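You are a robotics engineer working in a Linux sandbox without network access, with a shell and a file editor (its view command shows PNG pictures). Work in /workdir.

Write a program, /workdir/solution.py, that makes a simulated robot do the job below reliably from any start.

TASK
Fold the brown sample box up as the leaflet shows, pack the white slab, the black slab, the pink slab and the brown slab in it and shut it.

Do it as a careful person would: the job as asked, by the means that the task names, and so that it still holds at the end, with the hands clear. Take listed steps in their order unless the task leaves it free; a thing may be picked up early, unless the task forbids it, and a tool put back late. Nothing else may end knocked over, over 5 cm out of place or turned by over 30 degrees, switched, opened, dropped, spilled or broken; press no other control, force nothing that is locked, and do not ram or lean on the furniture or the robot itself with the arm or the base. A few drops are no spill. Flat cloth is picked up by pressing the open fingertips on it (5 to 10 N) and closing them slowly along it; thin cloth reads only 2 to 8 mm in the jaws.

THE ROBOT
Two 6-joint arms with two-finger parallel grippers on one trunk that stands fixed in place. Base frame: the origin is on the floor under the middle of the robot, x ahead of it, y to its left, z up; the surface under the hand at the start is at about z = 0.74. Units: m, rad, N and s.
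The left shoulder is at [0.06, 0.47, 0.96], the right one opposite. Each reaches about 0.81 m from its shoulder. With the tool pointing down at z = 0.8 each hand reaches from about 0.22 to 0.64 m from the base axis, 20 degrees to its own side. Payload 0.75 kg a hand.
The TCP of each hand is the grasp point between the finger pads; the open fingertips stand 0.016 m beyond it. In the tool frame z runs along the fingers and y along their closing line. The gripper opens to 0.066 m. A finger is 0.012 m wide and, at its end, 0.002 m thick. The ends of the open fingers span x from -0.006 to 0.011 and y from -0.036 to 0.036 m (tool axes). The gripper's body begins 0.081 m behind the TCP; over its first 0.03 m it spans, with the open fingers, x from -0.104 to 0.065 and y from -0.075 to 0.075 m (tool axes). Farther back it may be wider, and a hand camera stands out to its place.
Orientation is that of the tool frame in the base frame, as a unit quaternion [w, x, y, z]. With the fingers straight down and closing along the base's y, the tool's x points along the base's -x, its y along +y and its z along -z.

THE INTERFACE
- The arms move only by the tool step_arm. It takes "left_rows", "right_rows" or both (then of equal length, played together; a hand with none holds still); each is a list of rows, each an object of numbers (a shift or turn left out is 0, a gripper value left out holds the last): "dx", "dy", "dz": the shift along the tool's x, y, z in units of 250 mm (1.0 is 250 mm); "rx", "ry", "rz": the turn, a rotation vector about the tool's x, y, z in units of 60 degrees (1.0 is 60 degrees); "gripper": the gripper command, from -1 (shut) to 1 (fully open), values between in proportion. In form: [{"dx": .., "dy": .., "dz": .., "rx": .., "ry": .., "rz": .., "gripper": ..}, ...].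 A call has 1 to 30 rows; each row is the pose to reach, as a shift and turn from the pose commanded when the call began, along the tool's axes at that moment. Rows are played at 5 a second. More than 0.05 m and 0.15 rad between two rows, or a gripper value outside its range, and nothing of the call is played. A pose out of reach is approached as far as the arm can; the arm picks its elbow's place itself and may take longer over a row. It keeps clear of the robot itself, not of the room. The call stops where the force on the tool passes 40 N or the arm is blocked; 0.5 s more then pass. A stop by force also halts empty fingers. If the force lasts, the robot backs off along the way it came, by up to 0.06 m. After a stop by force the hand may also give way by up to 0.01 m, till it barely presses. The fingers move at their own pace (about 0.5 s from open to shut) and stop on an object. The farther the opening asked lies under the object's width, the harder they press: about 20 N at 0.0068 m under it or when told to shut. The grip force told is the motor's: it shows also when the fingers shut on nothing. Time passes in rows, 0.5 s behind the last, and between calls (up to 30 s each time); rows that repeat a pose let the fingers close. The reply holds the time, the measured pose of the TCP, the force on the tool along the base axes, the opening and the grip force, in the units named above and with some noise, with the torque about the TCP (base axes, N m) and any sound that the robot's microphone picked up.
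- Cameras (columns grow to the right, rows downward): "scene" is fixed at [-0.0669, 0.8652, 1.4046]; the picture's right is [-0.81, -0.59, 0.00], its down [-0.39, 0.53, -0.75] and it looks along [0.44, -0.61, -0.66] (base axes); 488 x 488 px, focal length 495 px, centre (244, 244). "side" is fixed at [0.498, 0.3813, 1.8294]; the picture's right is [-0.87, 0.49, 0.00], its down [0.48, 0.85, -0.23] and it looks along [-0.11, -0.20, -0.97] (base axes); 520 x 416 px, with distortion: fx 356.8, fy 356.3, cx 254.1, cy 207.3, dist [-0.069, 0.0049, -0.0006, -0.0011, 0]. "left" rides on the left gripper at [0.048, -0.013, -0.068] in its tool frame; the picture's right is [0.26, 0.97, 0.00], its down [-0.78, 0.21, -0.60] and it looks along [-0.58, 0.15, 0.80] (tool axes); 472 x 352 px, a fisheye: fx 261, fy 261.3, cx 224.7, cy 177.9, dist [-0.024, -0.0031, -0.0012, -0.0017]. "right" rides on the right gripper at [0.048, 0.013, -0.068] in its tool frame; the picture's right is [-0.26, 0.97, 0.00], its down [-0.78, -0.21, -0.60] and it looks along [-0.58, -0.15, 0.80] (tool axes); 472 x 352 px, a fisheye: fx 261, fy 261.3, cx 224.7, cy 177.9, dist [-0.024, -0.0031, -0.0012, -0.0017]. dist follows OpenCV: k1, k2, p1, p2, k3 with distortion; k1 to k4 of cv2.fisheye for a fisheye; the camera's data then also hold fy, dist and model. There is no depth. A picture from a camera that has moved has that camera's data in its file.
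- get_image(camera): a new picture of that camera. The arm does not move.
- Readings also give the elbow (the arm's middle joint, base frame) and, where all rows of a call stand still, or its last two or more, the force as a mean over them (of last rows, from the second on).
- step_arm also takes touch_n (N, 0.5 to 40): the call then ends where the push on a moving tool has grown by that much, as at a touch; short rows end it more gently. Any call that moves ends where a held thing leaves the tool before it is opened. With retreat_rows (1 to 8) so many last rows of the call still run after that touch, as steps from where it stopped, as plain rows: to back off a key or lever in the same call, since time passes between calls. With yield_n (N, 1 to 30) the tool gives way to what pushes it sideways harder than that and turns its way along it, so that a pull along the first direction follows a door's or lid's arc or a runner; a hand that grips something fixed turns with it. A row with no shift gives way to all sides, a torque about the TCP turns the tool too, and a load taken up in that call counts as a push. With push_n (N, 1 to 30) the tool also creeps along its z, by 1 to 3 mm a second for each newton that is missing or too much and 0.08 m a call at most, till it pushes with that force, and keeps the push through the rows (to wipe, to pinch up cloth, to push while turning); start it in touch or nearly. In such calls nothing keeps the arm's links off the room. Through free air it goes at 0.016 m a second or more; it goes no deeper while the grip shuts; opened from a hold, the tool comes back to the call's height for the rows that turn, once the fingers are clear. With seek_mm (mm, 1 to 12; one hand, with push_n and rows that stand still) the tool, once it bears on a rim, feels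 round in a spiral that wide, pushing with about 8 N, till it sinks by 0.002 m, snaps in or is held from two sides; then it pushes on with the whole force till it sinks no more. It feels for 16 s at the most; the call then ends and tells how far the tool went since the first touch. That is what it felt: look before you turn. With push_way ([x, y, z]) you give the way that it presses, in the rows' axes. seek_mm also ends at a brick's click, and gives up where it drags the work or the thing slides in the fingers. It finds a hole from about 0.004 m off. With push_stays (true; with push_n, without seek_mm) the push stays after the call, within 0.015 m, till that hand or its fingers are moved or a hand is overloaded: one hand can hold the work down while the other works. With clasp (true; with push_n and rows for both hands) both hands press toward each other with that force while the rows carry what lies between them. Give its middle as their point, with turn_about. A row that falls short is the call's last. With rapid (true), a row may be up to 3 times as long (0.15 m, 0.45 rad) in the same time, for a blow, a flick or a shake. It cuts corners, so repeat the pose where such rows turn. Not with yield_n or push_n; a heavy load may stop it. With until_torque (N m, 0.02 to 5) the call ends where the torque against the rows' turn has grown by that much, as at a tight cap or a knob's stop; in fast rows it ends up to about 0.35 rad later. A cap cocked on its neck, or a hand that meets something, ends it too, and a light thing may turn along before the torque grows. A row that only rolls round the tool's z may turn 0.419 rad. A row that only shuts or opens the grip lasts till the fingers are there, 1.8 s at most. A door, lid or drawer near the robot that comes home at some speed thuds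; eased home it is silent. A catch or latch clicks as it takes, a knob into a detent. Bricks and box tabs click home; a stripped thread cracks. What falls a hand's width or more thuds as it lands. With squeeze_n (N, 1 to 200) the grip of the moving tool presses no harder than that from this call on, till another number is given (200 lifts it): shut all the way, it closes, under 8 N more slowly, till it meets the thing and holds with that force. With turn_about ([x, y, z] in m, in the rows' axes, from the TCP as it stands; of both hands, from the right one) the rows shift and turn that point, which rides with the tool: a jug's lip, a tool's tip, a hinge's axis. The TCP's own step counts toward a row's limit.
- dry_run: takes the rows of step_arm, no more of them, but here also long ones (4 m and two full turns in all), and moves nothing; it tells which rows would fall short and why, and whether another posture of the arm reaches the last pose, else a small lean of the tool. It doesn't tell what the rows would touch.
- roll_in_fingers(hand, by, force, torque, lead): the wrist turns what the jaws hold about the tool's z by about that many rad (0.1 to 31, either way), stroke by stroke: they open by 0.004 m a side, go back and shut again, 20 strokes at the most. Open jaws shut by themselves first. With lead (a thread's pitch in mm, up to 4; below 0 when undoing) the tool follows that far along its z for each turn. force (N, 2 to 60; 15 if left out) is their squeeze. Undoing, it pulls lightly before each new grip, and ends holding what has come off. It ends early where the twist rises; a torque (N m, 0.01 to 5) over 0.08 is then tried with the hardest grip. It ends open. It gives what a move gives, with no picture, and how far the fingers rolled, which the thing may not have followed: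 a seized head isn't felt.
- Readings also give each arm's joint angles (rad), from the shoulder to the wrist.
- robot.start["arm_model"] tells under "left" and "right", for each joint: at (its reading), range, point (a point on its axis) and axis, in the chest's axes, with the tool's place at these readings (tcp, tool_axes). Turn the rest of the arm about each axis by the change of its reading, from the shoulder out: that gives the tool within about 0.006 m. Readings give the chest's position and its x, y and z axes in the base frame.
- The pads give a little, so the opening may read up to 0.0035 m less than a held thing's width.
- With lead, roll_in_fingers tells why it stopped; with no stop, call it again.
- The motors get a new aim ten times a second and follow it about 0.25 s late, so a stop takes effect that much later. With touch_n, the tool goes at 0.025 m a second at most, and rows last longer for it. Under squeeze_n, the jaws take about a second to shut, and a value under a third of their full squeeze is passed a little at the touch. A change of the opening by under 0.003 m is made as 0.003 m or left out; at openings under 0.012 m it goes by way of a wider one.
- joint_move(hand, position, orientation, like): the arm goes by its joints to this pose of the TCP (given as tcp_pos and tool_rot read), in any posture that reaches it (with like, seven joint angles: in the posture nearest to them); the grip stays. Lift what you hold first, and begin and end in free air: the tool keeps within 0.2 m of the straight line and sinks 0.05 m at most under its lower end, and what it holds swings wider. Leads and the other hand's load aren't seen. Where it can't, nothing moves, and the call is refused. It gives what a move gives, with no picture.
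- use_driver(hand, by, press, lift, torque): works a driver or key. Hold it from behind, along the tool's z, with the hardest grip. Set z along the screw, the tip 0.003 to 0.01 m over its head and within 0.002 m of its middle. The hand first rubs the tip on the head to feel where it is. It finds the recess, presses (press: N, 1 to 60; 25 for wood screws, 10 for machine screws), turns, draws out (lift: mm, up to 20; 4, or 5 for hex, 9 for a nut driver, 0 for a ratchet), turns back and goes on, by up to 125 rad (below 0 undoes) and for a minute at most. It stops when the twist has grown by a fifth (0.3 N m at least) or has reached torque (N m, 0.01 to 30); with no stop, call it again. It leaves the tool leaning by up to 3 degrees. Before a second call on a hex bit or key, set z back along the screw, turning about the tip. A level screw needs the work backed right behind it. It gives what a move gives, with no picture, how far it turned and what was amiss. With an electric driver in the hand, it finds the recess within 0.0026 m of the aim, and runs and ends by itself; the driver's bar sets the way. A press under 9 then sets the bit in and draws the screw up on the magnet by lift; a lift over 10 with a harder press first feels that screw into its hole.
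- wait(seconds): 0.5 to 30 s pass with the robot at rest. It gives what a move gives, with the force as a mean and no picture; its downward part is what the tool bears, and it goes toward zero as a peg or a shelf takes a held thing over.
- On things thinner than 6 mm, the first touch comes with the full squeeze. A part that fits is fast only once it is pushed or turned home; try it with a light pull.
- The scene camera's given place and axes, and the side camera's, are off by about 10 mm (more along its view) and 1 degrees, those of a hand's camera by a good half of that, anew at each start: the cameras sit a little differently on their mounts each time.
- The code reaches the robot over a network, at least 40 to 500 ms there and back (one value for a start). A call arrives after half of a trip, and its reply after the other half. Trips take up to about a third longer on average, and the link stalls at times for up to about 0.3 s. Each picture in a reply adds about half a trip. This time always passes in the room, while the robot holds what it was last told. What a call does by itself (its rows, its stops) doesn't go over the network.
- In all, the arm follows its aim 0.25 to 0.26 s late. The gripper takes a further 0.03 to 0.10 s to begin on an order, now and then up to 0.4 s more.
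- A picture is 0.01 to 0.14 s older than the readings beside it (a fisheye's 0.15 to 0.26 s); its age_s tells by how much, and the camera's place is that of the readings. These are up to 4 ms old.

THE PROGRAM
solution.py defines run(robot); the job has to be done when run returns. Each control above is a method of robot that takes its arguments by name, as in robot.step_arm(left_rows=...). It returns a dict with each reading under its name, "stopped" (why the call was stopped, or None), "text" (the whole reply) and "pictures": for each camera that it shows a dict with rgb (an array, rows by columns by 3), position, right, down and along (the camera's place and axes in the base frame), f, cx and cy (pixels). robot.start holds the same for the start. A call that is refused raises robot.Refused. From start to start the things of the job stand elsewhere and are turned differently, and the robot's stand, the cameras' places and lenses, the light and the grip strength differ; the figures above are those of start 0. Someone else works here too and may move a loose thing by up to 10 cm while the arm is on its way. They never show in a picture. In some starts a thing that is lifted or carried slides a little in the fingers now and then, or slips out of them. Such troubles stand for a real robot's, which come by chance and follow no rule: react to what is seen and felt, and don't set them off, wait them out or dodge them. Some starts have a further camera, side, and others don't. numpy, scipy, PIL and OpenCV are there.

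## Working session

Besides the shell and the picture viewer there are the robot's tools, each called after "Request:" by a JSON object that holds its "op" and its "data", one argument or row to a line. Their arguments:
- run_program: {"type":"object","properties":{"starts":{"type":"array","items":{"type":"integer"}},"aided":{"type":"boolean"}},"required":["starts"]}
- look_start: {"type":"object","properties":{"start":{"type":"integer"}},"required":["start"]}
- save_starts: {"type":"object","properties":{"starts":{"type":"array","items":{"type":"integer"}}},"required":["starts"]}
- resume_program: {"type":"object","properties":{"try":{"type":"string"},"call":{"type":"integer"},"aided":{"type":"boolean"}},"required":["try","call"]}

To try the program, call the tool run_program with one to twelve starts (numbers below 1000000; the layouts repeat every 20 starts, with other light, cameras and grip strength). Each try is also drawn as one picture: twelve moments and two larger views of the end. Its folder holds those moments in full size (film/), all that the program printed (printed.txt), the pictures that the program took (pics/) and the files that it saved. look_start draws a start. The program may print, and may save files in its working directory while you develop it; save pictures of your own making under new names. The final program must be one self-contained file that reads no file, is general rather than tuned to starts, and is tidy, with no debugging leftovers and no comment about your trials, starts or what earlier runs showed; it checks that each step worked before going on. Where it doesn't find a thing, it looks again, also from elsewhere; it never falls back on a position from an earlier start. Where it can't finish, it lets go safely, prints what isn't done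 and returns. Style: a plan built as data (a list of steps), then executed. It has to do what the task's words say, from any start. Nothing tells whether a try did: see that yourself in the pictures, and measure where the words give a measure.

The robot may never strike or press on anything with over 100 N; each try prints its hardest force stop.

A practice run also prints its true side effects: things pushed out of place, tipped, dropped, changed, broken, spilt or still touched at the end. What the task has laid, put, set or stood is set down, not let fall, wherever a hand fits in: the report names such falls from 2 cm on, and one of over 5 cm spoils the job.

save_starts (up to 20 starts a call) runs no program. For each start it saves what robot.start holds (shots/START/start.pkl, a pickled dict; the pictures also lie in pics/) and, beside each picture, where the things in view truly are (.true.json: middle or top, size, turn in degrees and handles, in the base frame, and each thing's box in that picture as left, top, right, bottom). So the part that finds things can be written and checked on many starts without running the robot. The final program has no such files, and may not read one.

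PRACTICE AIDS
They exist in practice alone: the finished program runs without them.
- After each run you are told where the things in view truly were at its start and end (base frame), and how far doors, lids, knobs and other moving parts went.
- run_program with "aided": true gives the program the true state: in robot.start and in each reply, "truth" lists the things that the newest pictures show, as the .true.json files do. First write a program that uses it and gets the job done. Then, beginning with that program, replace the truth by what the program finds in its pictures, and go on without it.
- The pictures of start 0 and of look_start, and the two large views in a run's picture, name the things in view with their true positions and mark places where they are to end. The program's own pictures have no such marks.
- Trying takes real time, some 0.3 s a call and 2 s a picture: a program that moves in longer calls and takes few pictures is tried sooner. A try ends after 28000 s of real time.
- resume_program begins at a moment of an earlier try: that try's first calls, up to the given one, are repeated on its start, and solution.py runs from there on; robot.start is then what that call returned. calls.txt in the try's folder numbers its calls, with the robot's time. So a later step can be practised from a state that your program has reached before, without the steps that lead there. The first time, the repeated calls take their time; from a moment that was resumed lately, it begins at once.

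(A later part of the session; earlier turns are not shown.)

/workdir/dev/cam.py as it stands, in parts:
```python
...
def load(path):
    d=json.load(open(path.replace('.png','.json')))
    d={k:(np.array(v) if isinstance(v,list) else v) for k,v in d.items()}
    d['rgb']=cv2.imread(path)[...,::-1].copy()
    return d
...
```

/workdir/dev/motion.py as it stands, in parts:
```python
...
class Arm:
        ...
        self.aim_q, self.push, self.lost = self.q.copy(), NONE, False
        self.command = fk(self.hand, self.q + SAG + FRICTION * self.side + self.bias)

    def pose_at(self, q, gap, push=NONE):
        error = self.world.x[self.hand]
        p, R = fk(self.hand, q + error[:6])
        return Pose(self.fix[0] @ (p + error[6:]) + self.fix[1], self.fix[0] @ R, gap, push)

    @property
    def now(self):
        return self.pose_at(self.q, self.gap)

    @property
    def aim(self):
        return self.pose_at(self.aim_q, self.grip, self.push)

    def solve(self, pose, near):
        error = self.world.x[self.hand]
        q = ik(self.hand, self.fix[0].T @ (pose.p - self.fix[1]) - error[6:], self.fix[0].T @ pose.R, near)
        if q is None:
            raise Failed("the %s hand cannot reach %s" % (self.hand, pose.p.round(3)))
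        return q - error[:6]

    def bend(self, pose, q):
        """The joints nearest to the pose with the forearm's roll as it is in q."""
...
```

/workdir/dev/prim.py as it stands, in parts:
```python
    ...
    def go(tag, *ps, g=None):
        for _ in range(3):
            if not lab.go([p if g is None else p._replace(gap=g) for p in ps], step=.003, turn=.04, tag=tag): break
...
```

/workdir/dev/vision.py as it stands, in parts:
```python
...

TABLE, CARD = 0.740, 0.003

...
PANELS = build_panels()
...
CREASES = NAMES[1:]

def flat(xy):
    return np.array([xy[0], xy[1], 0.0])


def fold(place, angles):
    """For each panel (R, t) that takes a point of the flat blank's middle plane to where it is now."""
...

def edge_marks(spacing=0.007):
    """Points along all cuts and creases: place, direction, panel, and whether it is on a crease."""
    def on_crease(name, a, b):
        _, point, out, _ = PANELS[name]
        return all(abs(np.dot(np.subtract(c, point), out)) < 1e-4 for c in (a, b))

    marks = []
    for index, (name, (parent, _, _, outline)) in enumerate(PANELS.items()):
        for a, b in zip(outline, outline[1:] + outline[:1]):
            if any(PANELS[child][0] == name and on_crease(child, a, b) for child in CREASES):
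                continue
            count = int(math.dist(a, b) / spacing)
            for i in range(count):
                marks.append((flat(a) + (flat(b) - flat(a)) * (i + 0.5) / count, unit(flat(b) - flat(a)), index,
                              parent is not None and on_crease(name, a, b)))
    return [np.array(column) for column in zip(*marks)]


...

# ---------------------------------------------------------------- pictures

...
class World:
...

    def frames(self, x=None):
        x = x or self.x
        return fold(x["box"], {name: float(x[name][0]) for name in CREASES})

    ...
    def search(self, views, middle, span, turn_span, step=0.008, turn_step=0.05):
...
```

```bash
cd /workdir; mkdir -p src; python3 - <<'E'
import pickle,numpy as np
for n in range(20):
    s=pickle.load(open(f'shots/{n}/start.pkl','rb'))
    print(n,np.round(s['left_tcp_pos'],2),np.round(s['right_tcp_pos'],2),np.round(np.degrees(s['right_joint angles'])).astype(int),s['pictures']['scene']['position'] if n<3 else '')
E
```

```text
0 [0.32 0.16 1.07] [ 0.32 -0.16  1.05] [50  9  0 82  0 90 50] [-0.0669  0.8652  1.4046]
1 [0.33 0.13 1.01] [ 0.42 -0.27  1.  ] [29 10  0 88  0 82 29] [0.0069 0.8    1.4131]
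2 [0.32 0.16 1.08] [ 0.28 -0.06  1.06] [ 61  23   0  57   0 101  61] [0.125  1.2464 1.5863]
3 [0.46 0.34 0.99] [ 0.36 -0.67  0.96] [-34   5   0 103   0  74 -34] 
4 [0.33 0.13 1.02] [ 0.37 -0.19  0.98] [42 14  0 87  0 80 42] 
5 [0.36 0.21 1.03] [ 0.33 -0.12  0.98] [52 19  0 79  0 83 52] 
6 [0.27 0.11 1.07] [ 0.37 -0.19  1.02] [42 13  0 81  0 87 42] 
7 [0.38 0.16 0.97] [ 0.36 -0.21  1.06] [41  7  0 81  0 93 40] 
8 [0.36 0.27 1.07] [ 0.29 -0.04  1.06] [ 62  29   0  49   0 103  62] 
9 [0.33 0.13 1.01] [ 0.38 -0.17  0.97] [43 18  0 83  0 80 43] 
10 [0.34 0.11 1.  ] [ 0.32 -0.16  1.08] [51 10  0 74  0 97 50] 
11 [0.35 0.22 1.04] [ 0.34 -0.09  0.99] [54 25  0 69  0 87 53] 
12 [0.43 0.25 1.01] [ 0.28 -0.09  1.05] [61 17  0 69  0 95 60] 
13 [0.33 0.12 0.98] [ 0.32 -0.15  1.06] [51 11  0 76  0 93 51] 
14 [0.35 0.01 1.01] [ 0.42 -0.38  1.02] [14  3  0 94  0 83 13] 
15 [0.33 0.14 1.02] [ 0.33 -0.12  1.02] [52 17  0 75  0 89 52] 
16 [0.28 0.06 1.07] [ 0.36 -0.21  1.  ] [41 10  0 90  0 82 41] 
17 [0.32 0.16 1.04] [ 0.34 -0.11  1.02] [52 19  0 72  0 90 52] 
18 [0.33 0.14 1.04] [ 0.35 -0.23  1.05] [40  4  0 88  0 89 40] 
19 [0.35 0.03 0.98] [ 0.34 -0.25  1.05] [39  0  0 92  0 89 39] 
```

```bash
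cd /workdir/src; cat > a_kin.py <<'E'
"""Folds the sample box as its leaflet shows, packs the four slabs and shuts the lid.

The left hand does the folding; the right hand brings each slab within its reach. The job is a list of steps (PLAN).
Each step is a script of moves, worked out from a model of the box that is fitted to the hand camera's pictures, and
each is checked in new pictures before the next begins. Lengths are in m; the angles of creases are in degrees.
"""
import math
import re
from collections import Counter, namedtuple
from functools import partial
from itertools import product
from types import SimpleNamespace

import cv2
import numpy as np
from scipy.ndimage import gaussian_filter1d, minimum_filter1d
from scipy.optimize import least_squares
from scipy.spatial.transform import Rotation

EX, EY, EZ = np.eye(3)
NONE = np.zeros(3)
HANDS = ("left", "right")
TABLE = 0.740


class Failed(Exception):
    """A try at a step went wrong."""


# ---------------------------------------------------------------- geometry

def rot(v):
    return Rotation.from_rotvec(v).as_matrix()


def rotvec(R):
    return Rotation.from_matrix(R).as_rotvec()


def turn(axis, degrees):
    return rot(np.asarray(axis, float) * math.radians(degrees))


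def Rx(a):
    c, s = math.cos(a), math.sin(a)
    return np.array([[1, 0, 0], [0, c, -s], [0, s, c]])


def Ry(a):
    c, s = math.cos(a), math.sin(a)
    return np.array([[c, 0, s], [0, 1, 0], [-s, 0, c]])


def Rz(a):
    c, s = math.cos(a), math.sin(a)
    return np.array([[c, -s, 0], [s, c, 0], [0, 0, 1]])


def unit(v):
    return np.asarray(v, float) / np.linalg.norm(v)


def flat(xy, z=0.0):
    return np.array([xy[0], xy[1], z])


def wrapped(angle, period=2 * math.pi):
    return (angle + period / 2) % period - period / 2


# ---------------------------------------------------------------- the arms' kinematics

SHOULDER = {"left": np.array([0.06, 0.47, 0.96]), "right": np.array([0.06, -0.47, 0.96])}
SIGNS = {"left": np.array([-1, 1, 1, -1, 1, -1]), "right": np.array([1, 1, 1, 1, 1, 1])}
UPPER, FORE, HAND, CRANK = 0.3059, 0.300, 0.1997, 0.1959
LIMITS = np.array([[-3.05, 3.05], [-1.81, 1.22], [0.04, 3.10], [-3.05, 3.05], [-1.83, 2.19], [-3.05, 3.05]])


def chain(hand, q):
    """TCP place, tool axes, and the joints' points and axes; q: six angles in the right arm's signs."""
    R1 = Rz(q[0])
    shoulder = SHOULDER[hand]
    elbow = shoulder + R1 @ Ry(q[1] + CRANK)[:, 2] * UPPER
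    R3 = R1 @ Ry(q[1] + q[2])
    wrist = elbow + R3[:, 2] * FORE
    R4 = R3 @ Rz(q[3])
    R6 = R4 @ Ry(q[4]) @ Rz(q[5])
    points = np.array([shoulder, shoulder, elbow, wrist, wrist, wrist])
    axes = np.array([EZ, R1[:, 1], R1[:, 1], R3[:, 2], R4[:, 1], R6[:, 2]])
    return wrist + R6[:, 2] * HAND, R6, points, axes


def fk(hand, q):
    return chain(hand, q)[:2]


def jacobian(hand, q):
    p, _, points, axes = chain(hand, q)
    return np.vstack([np.cross(axes, p - points).T, axes.T])


def ik(hand, p, R):
    """The two elbow-up postures that give a pose, whatever the joints' ranges; none if it is too far away."""
    w = p - R[:, 2] * HAND - SHOULDER[hand]
    d = np.linalg.norm(w)
    if not 0.1 < d < UPPER + FORE - 0.002:
        return []
    q0 = math.atan2(w[1], w[0])
    lean = math.atan2(math.hypot(w[0], w[1]), w[2])
    q1 = lean - math.acos((UPPER ** 2 + d * d - FORE ** 2) / (2 * UPPER * d)) - CRANK
    q2 = math.pi - math.acos((UPPER ** 2 + FORE ** 2 - d * d) / (2 * UPPER * FORE)) + CRANK
    M = (Rz(q0) @ Ry(q1 + q2)).T @ R
    q4 = math.atan2(math.hypot(M[0, 2], M[1, 2]), M[2, 2])
    q3, q5 = math.atan2(M[1, 2], M[0, 2]), math.atan2(M[2, 1], -M[2, 0])
    return [np.array([q0, q1, q2, q3, q4, q5]),
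            np.array([q0, q1, q2, wrapped(q3 + math.pi), -q4, wrapped(q5 + math.pi)])]


def leeway(q):
    """How far the postures keep from the ends of the joints' ranges."""
    return np.minimum(q - LIMITS[:, 0], LIMITS[:, 1] - q).min()


def joints_of(reply, hand):
    return np.delete(np.array(reply[hand + "_joint angles"], float), 2) * SIGNS[hand]


def pose_of(reply, hand):
    w, x, y, z = reply[hand + "_tool_rot"]
    return np.array(reply[hand + "_tcp_pos"], float), Rotation.from_quat([x, y, z, w]).as_matrix()
E
cat > b_motion.py <<'E'


# ---------------------------------------------------------------- moving

TIP, TIP_X, OPEN = 0.016, 0.0027, 0.066
SAG = np.array([0.0005, -0.019, -0.006, 0.0, 0.0, 0.0])
FRICTION = np.array([0.003, 0.0165, 0.0085, 0.0033, 0.0045, 0.0038])
STIFFNESS = np.array([80.0, 180.0, 330.0, 20.0, 50.0, 20.0])
ROW_KEYS = ("dx", "dy", "dz", "rx", "ry", "rz")
HULL = np.array([(TIP_X, y, TIP) for y in (-0.036, 0.036)] + [(0.06, 0, -0.06)]
                + list(product((-0.02, 0.025), (-0.058, 0.058), (-0.04,)))
                + list(product((-0.104, 0.065), (-0.075, 0.075), (-0.081, -0.111))))
NEAREST_X, PLATFORM_TOP, FARTHEST_X = 0.19, 0.87, 0.57

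# A pose of the tool, with the jaws' gap and the force that the fingertips are to press down with.
Pose = namedtuple("Pose", "p R gap press", defaults=(0.0,))
# Poses to pass through: the longest step and turn per row, the squeeze, whether the jaws are to wait for the arm,
# and the range that the gap has to lie in afterwards.
Move = namedtuple("Move", "path step turn squeeze in_step holds", defaults=(0.025, 0.11, 200, False, None))
Row = namedtuple("Row", "q gap press side command")


def between(a, b, step, angle):
    """Poses from a to b, without a."""
    w = rotvec(b.R @ a.R.T)
    n = max(1, math.ceil(max(np.linalg.norm(b.p - a.p) / step, np.linalg.norm(w) / angle,
                             abs(b.press - a.press) / 5) - 1e-6))
    return [Pose(a.p + (b.p - a.p) * s, rot(w * s) @ a.R, a.gap + (b.gap - a.gap) * s,
                 a.press + (b.press - a.press) * s) for s in np.arange(1, n + 1) / n]


def hull(pose):
    return HULL @ pose.R.T + pose.p


def cramped(pose):
    """How far the gripper would reach into the robot's platform, the table or the leaflet."""
    x, y, z = hull(pose).T
    return max(0, np.max(np.minimum(NEAREST_X - x, PLATFORM_TOP - z)), TABLE + 0.005 - z[2:].min(),
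               np.max(np.minimum(x - FARTHEST_X - 0.2 * (z - TABLE), y + 0.03)))


class Arm:
    """One arm's aim, and the command that makes its soft joints come to rest on that aim."""

    def __init__(self, hand, reply, world):
        self.hand, self.world = hand, world
        self.read(reply)
        self.bias, self.fix = np.zeros(6), (np.eye(3), NONE)
        self.last = self.row(Row(self.q, self.gap, 0.0, np.zeros(6), None), self.q, self.gap, 0.0)

    def read(self, reply):
        self.q = joints_of(reply, self.hand)
        self.gap = reply[self.hand + "_finger_gap"]

    def pose_at(self, q, gap, press=0.0):
        """Where the tool truly is when the joints read q."""
        error = self.world.x[self.hand]
        p, R = fk(self.hand, q + error[:6])
        return Pose(self.fix[0] @ (p + error[6:]) + self.fix[1], self.fix[0] @ R, gap, press)

    @property
    def aim(self):
        return self.pose_at(*self.last[:3])

    def postures(self, pose):
        error = self.world.x[self.hand]
        return [q - error[:6] for q in ik(self.hand, self.fix[0].T @ (pose.p - self.fix[1]) - error[6:],
                                          self.fix[0].T @ pose.R)]

    def solve(self, pose, near):
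        q = min(self.postures(pose), key=lambda q: np.sum(wrapped(q - near) ** 2), default=None)
        if q is None:
            raise Failed("the %s hand cannot reach %s" % (self.hand, pose.p.round(3)))
        return near + wrapped(q - near)

    def bend(self, pose, q):
        """The joints that come nearest to the pose with the forearm's roll as it is in q."""
        q, free, weight = q.copy(), [0, 1, 2, 4, 5], np.array([100.0] * 3 + [1.0] * 3)
        for _ in range(5):
            here = self.pose_at(q, pose.gap)
            miss = np.r_[pose.p - here.p, rotvec(pose.R @ here.R.T)] * weight
            q[free] += np.linalg.lstsq(jacobian(self.hand, q)[:, free] * weight[:, None], miss, rcond=None)[0]
        return q

    def follow(self, poses, start):
        """The joints along the poses; where the wrist comes straight, it passes through instead of whirling."""
        qs = [start]
        for pose in poses:
            qs.append(self.solve(pose, qs[-1]))
        bends = np.array(qs)[:, 4]
        if np.abs(bends).min() > 0.2 and bends[0] * bends[-1] > 0:
            return qs[1:]
        end = min(self.postures(poses[-1]), key=lambda q: abs(wrapped(q[3] - start[3])))
        roll = wrapped(end[3] - start[3]) * np.clip(abs(end[4]) / 0.1 - 1, 0, 1)
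        share = np.cumsum([np.linalg.norm(a[:3] - b[:3]) + 1e-6 for a, b in zip(qs, qs[1:])])
        qs = [start]
        for pose, s in zip(poses, share / share[-1]):
            qs.append(self.bend(pose, np.r_[qs[-1][:3], start[3] + roll * s, qs[-1][4:]]))
        return qs[1:]

    def awkwardness(self, moves, start):
        """How badly the moves suit the arm when it begins them in this posture."""
        poses, qs = [moves[0].path[0]], [start]
        try:
            for move in moves:
                new = [p for a, b in zip(poses[-1:] + move.path, move.path) for p in between(a, b, 0.05, 0.2)]
                poses, qs = poses + new, qs + self.follow(new, qs[-1])
        except Failed:
            return math.inf
        qs = np.array(qs)
        if leeway(qs) < 0.03:
            return math.inf
        astray = max(np.linalg.norm(self.pose_at(q, 0).R - pose.R) for q, pose in zip(qs, poses))
        return (200 * max(map(cramped, poses)) + 10 * astray + 5 * max(0, 0.3 - leeway(qs))
                + 2 * max(0, 0.35 - np.abs(qs[:, 4]).min()) + 5 * max(0, 0.5 - qs[:, 2].min())
                + 0.2 * np.abs(qs[:, 3]).max() + 0.1 * np.abs(qs[:, 5]).max())

    def row(self, last, q, gap, press):
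        side = np.clip(last.side + (q - last.q) / 0.002, -1, 1)
        load = jacobian(self.hand, q).T @ np.r_[-EZ, np.cross(fk(self.hand, q)[1][:, 2] * TIP, -EZ)] * press
        return Row(q, gap, press, side, fk(self.hand, q + SAG + FRICTION * side + self.bias + load / STIFFNESS))

    def rows(self, move):
        poses = [p for a, b in zip([self.aim] + move.path, move.path) for p in between(a, b, move.step, move.turn)]
        rows = [self.last]
        for pose, q in zip(poses, self.follow(poses, self.last.q)):
            old = rows[-1]
            for count in range(max(1, math.ceil(np.abs(q - old.q).max() / 0.2)), 100):
                new = [old]
                for s in np.arange(1, count + 1) / count:
                    new.append(self.row(new[-1], *(a + (b - a) * s for a, b in zip(old, (q, pose.gap, pose.press)))))
                if all(np.linalg.norm(a.command[0] - b.command[0]) < 0.04
                       and np.linalg.norm(rotvec(a.command[1] @ b.command[1].T)) < 0.14 for a, b in zip(new, new[1:])):
                    break
            rows += new[1:]
        if move.in_step:
            return [row._replace(gap=before.gap) for before, row in zip(rows, rows[1:] + rows[-1:])]
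        return rows[1:]

    def trim(self, gain=0.8):
        """In free air: learns what is left between aim and reading."""
        self.bias = self.bias + gain * np.clip(self.last.q - self.q, -0.04, 0.04) * (np.abs(self.last.side) > 0.9)


class Body:
    """Moves the arms."""

    def __init__(self, robot, world):
        self.robot, self.reply = robot, robot.start
        self.arms = {hand: Arm(hand, robot.start, world) for hand in HANDS}

    def call(self, control, **arguments):
        try:
            self.reply = getattr(self.robot, control)(**arguments)
        except self.robot.Refused as refusal:
            raise Failed(str(refusal))
        for arm in self.arms.values():
            arm.read(self.reply)
        return self.reply

    def play(self, hand, move):
        """Makes the move; it has failed if the arm is stopped or the jaws do not hold what they should."""
        arm = self.arms[hand]
        rows, restarts = arm.rows(move), 0
        while rows:
            p0, R0 = arm.last.command
            part = [dict(zip(ROW_KEYS, np.r_[R0.T @ (p - p0) / 0.25, rotvec(R0.T @ R) / math.radians(60)].tolist()),
                         gripper=float(np.clip(2 * gap / OPEN - 1, -1, 1))) for _, gap, _, _, (p, R) in rows[:30]]
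            reply = self.call("step_arm", squeeze_n=move.squeeze, **{hand + "_rows": part})
            short = re.search(r"out of reach.*", reply["text"])
            trouble = reply["stopped"] or (short and short.group(0))
            found = re.search(r"row (\d+)", reply["stopped"] or "")
            done = min(int(found.group(1)), len(part)) if found else len(part)
            arm.last, rows = rows[done - 1], rows[done - bool(trouble):]
            if trouble:
                arm.last = arm.last._replace(q=arm.q, press=0.0, command=pose_of(reply, hand))
                restarts += 1
                if move.holds or "left the tool" not in trouble or restarts > 4:
                    raise Failed(trouble)
        if move.holds and not move.holds[0] < arm.gap < move.holds[1]:
            raise Failed("the %s hand's jaws stand at %.1f mm" % (hand, arm.gap * 1000))

    def travel(self, hand, q):
        """Goes through free air to a posture, straight in the joints."""
        arm = self.arms[hand]
        row = arm.row(arm.last, q, arm.last.gap, 0.0)
        reply = self.call("joint_move", hand=hand, position=row.command[0].tolist(),
                          orientation=np.roll(Rotation.from_matrix(row.command[1]).as_quat(), 1).tolist(),
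                          like=np.insert(q * SIGNS[hand], 2, 0).tolist())
        arm.last = row
        if reply["stopped"] or np.abs(wrapped(arm.q - q)).max() > 0.3:
            arm.last = row._replace(q=arm.q, command=pose_of(reply, hand) if reply["stopped"] else row.command)
            raise Failed(reply["stopped"] or "the %s arm took another posture" % hand)
E
python3 - <<'E'
src=open('/workdir/dev/vision.py').read()
a=src.index('# ---------------------------------------------------------------- pictures')
box,vis=src[:a].rstrip()+'\n','\n\n'+src[a:]
box=box.replace('TABLE, CARD = 0.740, 0.003','CARD = 0.003').replace('-.148)','-.1476)').replace('-.155)','-.1544)')
box=box.replace('''def flat(xy):
    return np.array([xy[0], xy[1], 0.0])


''','')
box=box.replace('''def edge_marks(''','''class Shape:
    """The box at a place (x, y, turn) with its creases at given angles. Its own Y points to the lid."""

    def __init__(self, place, angles):
        self.place, self.angles = np.array(place, float), dict(angles)
        self.frames = fold(place, {name: math.radians(angle) for name, angle in angles.items()})

    def changed(self, angles=(), place=None):
        return Shape(self.place if place is None else place, {**self.angles, **dict(angles)})

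    def way(self, X, Y, Z=0.0):
        return Rz(self.place[2]) @ np.array([X, Y, Z], float)

    def point(self, X, Y, Z=0.0):
        return flat(self.place, TABLE) + self.way(X, Y, Z)

    def on(self, name, spot):
        R, t = self.frames[name]
        return R @ flat(spot) + t

    def crease(self, name):
        """A point of the crease, and the axis that folds it further."""
        parent, point, out, _ = PANELS[name]
        return self.on(parent, point), self.frames[parent][0] @ np.cross(flat(out), EZ)


def edge_marks(''')
open('c_box.py','w').write(box)
vis=vis.replace('''    def frames(self, x=None):''','''    @property
    def box(self):
        return Shape(self.x["box"], {name: math.degrees(self.x[name][0]) for name in CREASES})

    @box.setter
    def box(self, shape):
        self.x.update({name: np.radians([angle]) for name, angle in shape.angles.items()}, box=shape.place.copy())

    def frames(self, x=None):''')
open('d_vision.py','w').write(vis)
E
cat > f_scripts.py <<'E'


# ---------------------------------------------------------------- scripts: the moves of each step
# A script takes the box as it stands and s (1 or -1), the way round that the tool is turned.
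# It returns its moves and the box as it should be afterwards.

CARD_HELD, EAR_HELD, WALL_HELD = (0.0008, 0.006), (0.035, 0.05), (0.005, 0.016)
SIDES_PLACE, FRONT_PLACE, LID_PLACE = (0.39, 0.32, 0.0), (0.36, 0.35, -0.05), (0.39, 0.23, 0.0)


def named(panel, sx):
    return panel + ("+" if sx > 0 else "-")


def sprung(angle):
    """What is left of a fold when the card has sprung back."""
    return 0.55 * (angle - 11)


def tool(z, y):
    return np.array([np.cross(y, z), y, z]).T


def at(tip, R, gap, finger=0, press=0.0):
    """The pose that puts the tip of a finger (1 or -1), or the middle between the tips (0), at a point."""
    return Pose(tip - R @ np.array([TIP_X, finger * gap / 2, TIP]), R, gap, press)


def before(pose, distance):
    return pose._replace(p=pose.p - pose.R[:, 2] * distance, press=0.0)


def raised(pose, height):
    return pose._replace(p=pose.p + EZ * height)


def arc(pose, crease, start, end, press=0.0):
    point, axis = crease
    turns = [turn(axis, a) for a in np.linspace(start, end, math.ceil(abs(end - start) / 5 + 1e-6) + 1)[1:]]
    return [Pose(point + M @ (pose.p - point), M @ pose.R, pose.gap, press) for M in turns]


def on_panel(box, s, name, spot, way):
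    """The shut jaws on a panel's faces; the tips' spot and the fingers' way are given in the flat blank."""
    R = box.frames[name][0]
    return at(box.on(name, spot), tool(R @ unit(flat(way)), s * R[:, 2]), 0.0)


def pinch(pose, gap, distance, holds=CARD_HELD):
    opened = pose._replace(gap=gap)
    return [Move([before(opened, distance), opened], step=0.01), Move([pose] * 3, holds=holds)]


def held(path, holds=CARD_HELD):
    return Move(path, holds=holds)


def carried(pose, box, place):
    M = Rz(place[2] - box.place[2])
    return pose._replace(p=flat(place) + M @ (pose.p - flat(box.place)), R=M @ pose.R, press=0.0)


def release(pose, gap, distance):
    opened = pose._replace(gap=gap, press=0.0)
    return Move([opened, opened, before(opened, distance)])


def leave_at(place, box, moves, gap, distance=0.04):
    """The moves, then the box slid to its place and let go."""
    there = carried(moves[-1].path[-1], box, place)
    return moves + [Move([there], step=0.012, turn=0.05, holds=moves[-1].holds), release(there, gap, distance)]


def lift_side(box, s, sx, sy):
    """Takes an ear between the slit and its outer edge, and rolls the side up off the table."""
    side, gap = named("side", sx), 0.054
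    seat = at(box.point(sx * (0.0932 + gap / 2), sy * 0.122), tool(-EZ, s * box.way(sx, 0)), gap)
    roll = arc(seat._replace(gap=0.0), box.crease(side), 0, 50)
    roll = [raised(pose, 0.006 * (i + 1) / len(roll)) for i, pose in enumerate(roll)]
    loose = roll[-1]._replace(p=roll[-1].p + roll[-1].R[:, 1] * s * 0.003)
    return [Move([seat, seat._replace(press=6)], step=0.004),
            Move([seat._replace(gap=0.0, press=6)] * 2, squeeze=15, holds=EAR_HELD),
            Move(roll, squeeze=15, holds=EAR_HELD),
            release(loose, 0.05, 0.04)], box.changed({side: sprung(52)})


def fold_side(box, s, sx):
    """Closes the jaws on the lifted side so that it stands up, brings the box to its place and overfolds the side."""
    side, width, depth, upright, top = named("side", sx), 0.0503, 0.022, 85, 143
    hinge, axis = box.crease(side)
    up = turn(axis, upright) @ box.way(sx, 0)
    outward = np.cross(up, axis)

    def closing(angle, slack=0.0):
        slant = math.radians(upright - angle)
        tip = hinge + turn(axis, angle) @ box.way(sx, 0) * width - up * depth
        gap = min(OPEN, depth * math.tan(slant) + CARD / math.cos(slant) + 2 * slack)
        return at(tip + outward * (slack + CARD / 2 * math.cos(slant)), tool(-up, s * outward), gap, s)

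    start = closing(box.angles[side], 0.006)
    path = [closing(angle) for angle in np.linspace(box.angles[side], upright, 6)]
    grip = path[-1]._replace(gap=0.0)
    there, after = carried(grip, box, SIDES_PLACE), box.changed({side: sprung(140)}, SIDES_PLACE)
    back = arc(there, after.crease(side), top - upright, 70 - upright)
    return [Move([before(start, 0.03), start], step=0.01),
            Move(path + [grip, grip], step=0.01, holds=CARD_HELD),
            Move([there], step=0.012, turn=0.05, holds=CARD_HELD),
            held(arc(there, after.crease(side), 0, top - upright, 3)), held(back),
            release(back[-1], 0.03, 0.04)], after


def fold_ear(box, s, sx, sy):
    ear = named("back ear" if sy > 0 else "front ear", sx)
    grip, crease, now = on_panel(box, s, ear, (sx * 0.124, sy * 0.133), (-sx, 0)), box.crease(ear), box.angles[ear]
    moves = pinch(grip, 0.025, 0.03) + [held(arc(grip, crease, 0, 158 - now)),
                                        held(arc(grip, crease, 158 - now, 82 - now))]
    return leave_at(SIDES_PLACE, box, moves, 0.02), box.changed({ear: sprung(158)}, SIDES_PLACE)


def raise_front(box, s, sx):
    """Tips the box forward over the front crease by a back ear, so that the table folds the front wall."""
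    ear = named("back ear", sx)
    grip = on_panel(box, s, ear, (sx * 0.110, 0.122), box.frames[ear][0].T @ -EZ)
    crease = box.crease("front")
    moves = pinch(grip, 0.025, 0.04) + [held(arc(grip, crease, 0, -92, 2)), held(arc(grip, crease, -92, 0))]
    return leave_at(FRONT_PLACE, box, moves, 0.02), box.changed({"front": sprung(90)}, FRONT_PLACE)


def on_inner_wall(box, s, angles, along, lean, gap, finger=0, press=0.0):
    """The tips, or one tip, `along` the inner wall with front wall, wall top and inner wall at these angles."""
    shape = box.changed(zip(("front", "rim", "inner"), angles))
    R = shape.frames["inner"][0]
    tip = shape.on("inner", (0, PANELS["inner"][1][1] - along)) - R[:, 2] * abs(finger) * CARD / 2
    return at(tip, turn(box.way(-1, 0), lean) @ tool(-EZ, s * box.way(0, -1)), gap, s * finger, press)


def curled(box, s, start, end, along, press=0.0):
    return [on_inner_wall(box, s, angles, along, sum(angles) - 90, 0.0, 0, press)
            for angles in np.linspace(start, end, 9)[1:]]


def front_angles(box):
    return [box.angles[name] for name in ("front", "rim", "inner")]


def fold_rim(box, s):
    """Grips across the inner wall's crease, so that only the wall top's crease can bend, and curls it over."""
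    along, now = -0.0045, front_angles(box)
    grip = on_inner_wall(box, s, now, along, sum(now) - 90, 0.0)
    keys = [now, (65, 30, 0), (70, 92, 0), (48, 46, 2)]
    moves = pinch(grip, 0.02, 0.065) + [held(curled(box, s, a, b, along, press))
                                        for a, b, press in zip(keys, keys[1:], (6, 6, 0))]
    return moves + [release(moves[-1].path[-1], 0.02, 0.065)], box.changed({"front": 46, "rim": 37, "inner": 0})


def fold_inner_wall(box, s):
    """Curls the wall over the ears, changes from the outer finger to the inner one while holding it down,
    and squeezes the inner wall against the front wall, lifting its tabs over the floor."""
    now, near, far = front_angles(box), 0.020, 0.033
    on_wall = partial(on_inner_wall, box, s)

    def astride(height, lean, gap, press=0.0):
        R = turn(box.way(-1, 0), lean) @ tool(-EZ, s * box.way(0, -1))
        return at(box.point(0, -0.098, height), R, gap, s, press)

    def squeezing(*poses):
        return Move([pose._replace(gap=0.0) for pose in poses], step=0.003, turn=0.04)

    grip = on_wall(now, near, sum(now) - 90, 0.0)
    return pinch(grip, 0.024, 0.045) + [
        held(curled(box, s, now, (85, 68, 10), near)),
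        Move([on_wall((85, 72, 9), near, 70, 0.014, 1, 4)] * 2),
        Move([on_wall((88, 79, 10), near, 35, 0.030, 1, 6), on_wall((90, 86, 11), near, -15, 0.036, 1, 8)],
             in_step=True),
        Move([on_wall((90, 86, 11), near, -15, 0.013, 1, 8)], step=0.0018, in_step=True),
        Move([on_wall((90, 86, 11), near, 7, 0.013, 1, 8), on_wall((90, 87, 13), far, 20, 0.013, -1, 7)]),
        Move([on_wall((90, 87, 13), far, 20, 0.058, -1, 7)], step=0.0018, in_step=True),
        Move([on_wall((90, 88, 28), far, 3, 0.050, -1, 8), on_wall((90, 88, 36), far, 0, 0.042, -1, 8),
              on_wall((90, 88, 52), far, 0, 0.032, -1, 8)], step=0.003, in_step=True),
        Move([astride(0.028, 0, 0.028), astride(0.016, 0, 0.026)], step=0.003, turn=0.04),
        squeezing(astride(0.016, 0, 0.022), astride(0.017, -6, 0.02), astride(0.017, -9, 0.014)),
        squeezing(astride(0.016, 0, 0.010, 5), astride(0.016, 8, 0.010, 8)),
        squeezing(astride(0.018, 0, 0.010))._replace(holds=WALL_HELD),
        release(astride(0.018, 0, 0.010), 0.04, 0.05),
    ], box.changed({"front": 90, "rim": 76, "inner": 103, "side+": 89, "side-": 89, "front ear+": 90, "front ear-": 90})


def press_rim(box, s):
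    """Presses the wall top with both fingertips till the tabs click into their slots."""
    pose = at(box.point(0, -0.0925, 0.055), tool(-EZ, s * box.way(1, 0)), OPEN)
    return [Move([before(pose, 0.02), pose], step=0.01),
            Move([pose._replace(press=10)] * 2), Move([pose._replace(press=18)] * 2),
            Move([pose, before(pose, 0.03)])], box.changed({"rim": 90, "inner": 90})


def raise_back(box, s):
    """Tips the box backward over the back crease by its front wall."""
    grip, crease = at(box.point(0, -0.093, 0.02), tool(-EZ, s * box.way(0, -1)), 0.0), box.crease("back")
    moves = pinch(grip, 0.035, 0.05, WALL_HELD) + [held(arc(grip, crease, 0, -95), WALL_HELD),
                                                   held(arc(grip, crease, -95, 0), WALL_HELD)]
    return leave_at(LID_PLACE, box, moves, 0.04, 0.05), box.changed({"back": 25}, LID_PLACE)


def raise_wing(box, s, sx):
    wing = named("wing", sx)
    grip = on_panel(box, s, wing, (sx * 0.110, 0.290), (-sx * 0.05, -1))
    crease, now = box.crease(wing), box.angles[wing]
    moves = pinch(grip, 0.035, 0.04) + [held(arc(grip, crease, 0, 95 - now)),
                                        held(arc(grip, crease, 95 - now, 46 - now))]
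    return leave_at(LID_PLACE, box, moves, 0.025), box.changed({wing: 44}, LID_PLACE)


def overfold(box, s, name, spot, slope):
    """Takes a panel of the lid, lays the lid on the table, and presses the panel flat on it with one fingertip."""
    def pose(lift, angle, hand, gap, finger=1, press=0.0):
        shape = box.changed({"back": box.angles["back"] * lift, "lid": box.angles["lid"] * lift})
        out, axis = shape.frames["lid"][0] @ flat(PANELS[name][2]), shape.crease(name)[1]
        way, z = turn(axis, angle) @ out, -turn(axis, hand) @ out
        tip = shape.on("lid", spot) + way * 0.026 + np.cross(way, axis) * finger * CARD / 2
        return at(tip, tool(z, s * np.cross(axis, z)), gap, s * finger, press)

    start, top = pose(1, (slope + box.angles[name]) / 2, slope, 0.036, 0), 148
    moves = [Move([before(start, 0.03), start], step=0.01),
             held([pose(1, slope, slope, 0.0, 0)] * 3),
             held([pose(1 - k, a, a, 0.0, 0) for k, a in np.linspace((0, slope), (1, 90), 7)[1:]]),
             held([pose(0, a, a, 0.0, 0, 3) for a in np.linspace(90, top, 12)[1:]]),
             Move([pose(0, top + 2, top - 22, 0.013, 1, 5)], step=0.004, in_step=True),
             Move([pose(0, top + 4, top - 45, 0.026, 1, 6), pose(0, 160, 92, 0.028, 1, 7)], step=0.004, in_step=True),
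             Move([pose(0, 180, 92, 0.028, 1, 12)] * 2, step=0.004),
             Move([pose(0, a, 92, 0.028, 1, f) for a, f in ((165, 6), (145, 4), (125, 2), (105, 1))], step=0.006),
             held([pose(0, 92, 92, 0.0, 0)] * 3),
             held([pose(k, 92, 92, 0.0, 0) for k in np.linspace(0, 1, 6)[1:]])]
    return leave_at(LID_PLACE, box, moves, 0.03), box.changed({name: 89}, LID_PLACE)
E
```

```text
(no output)
```

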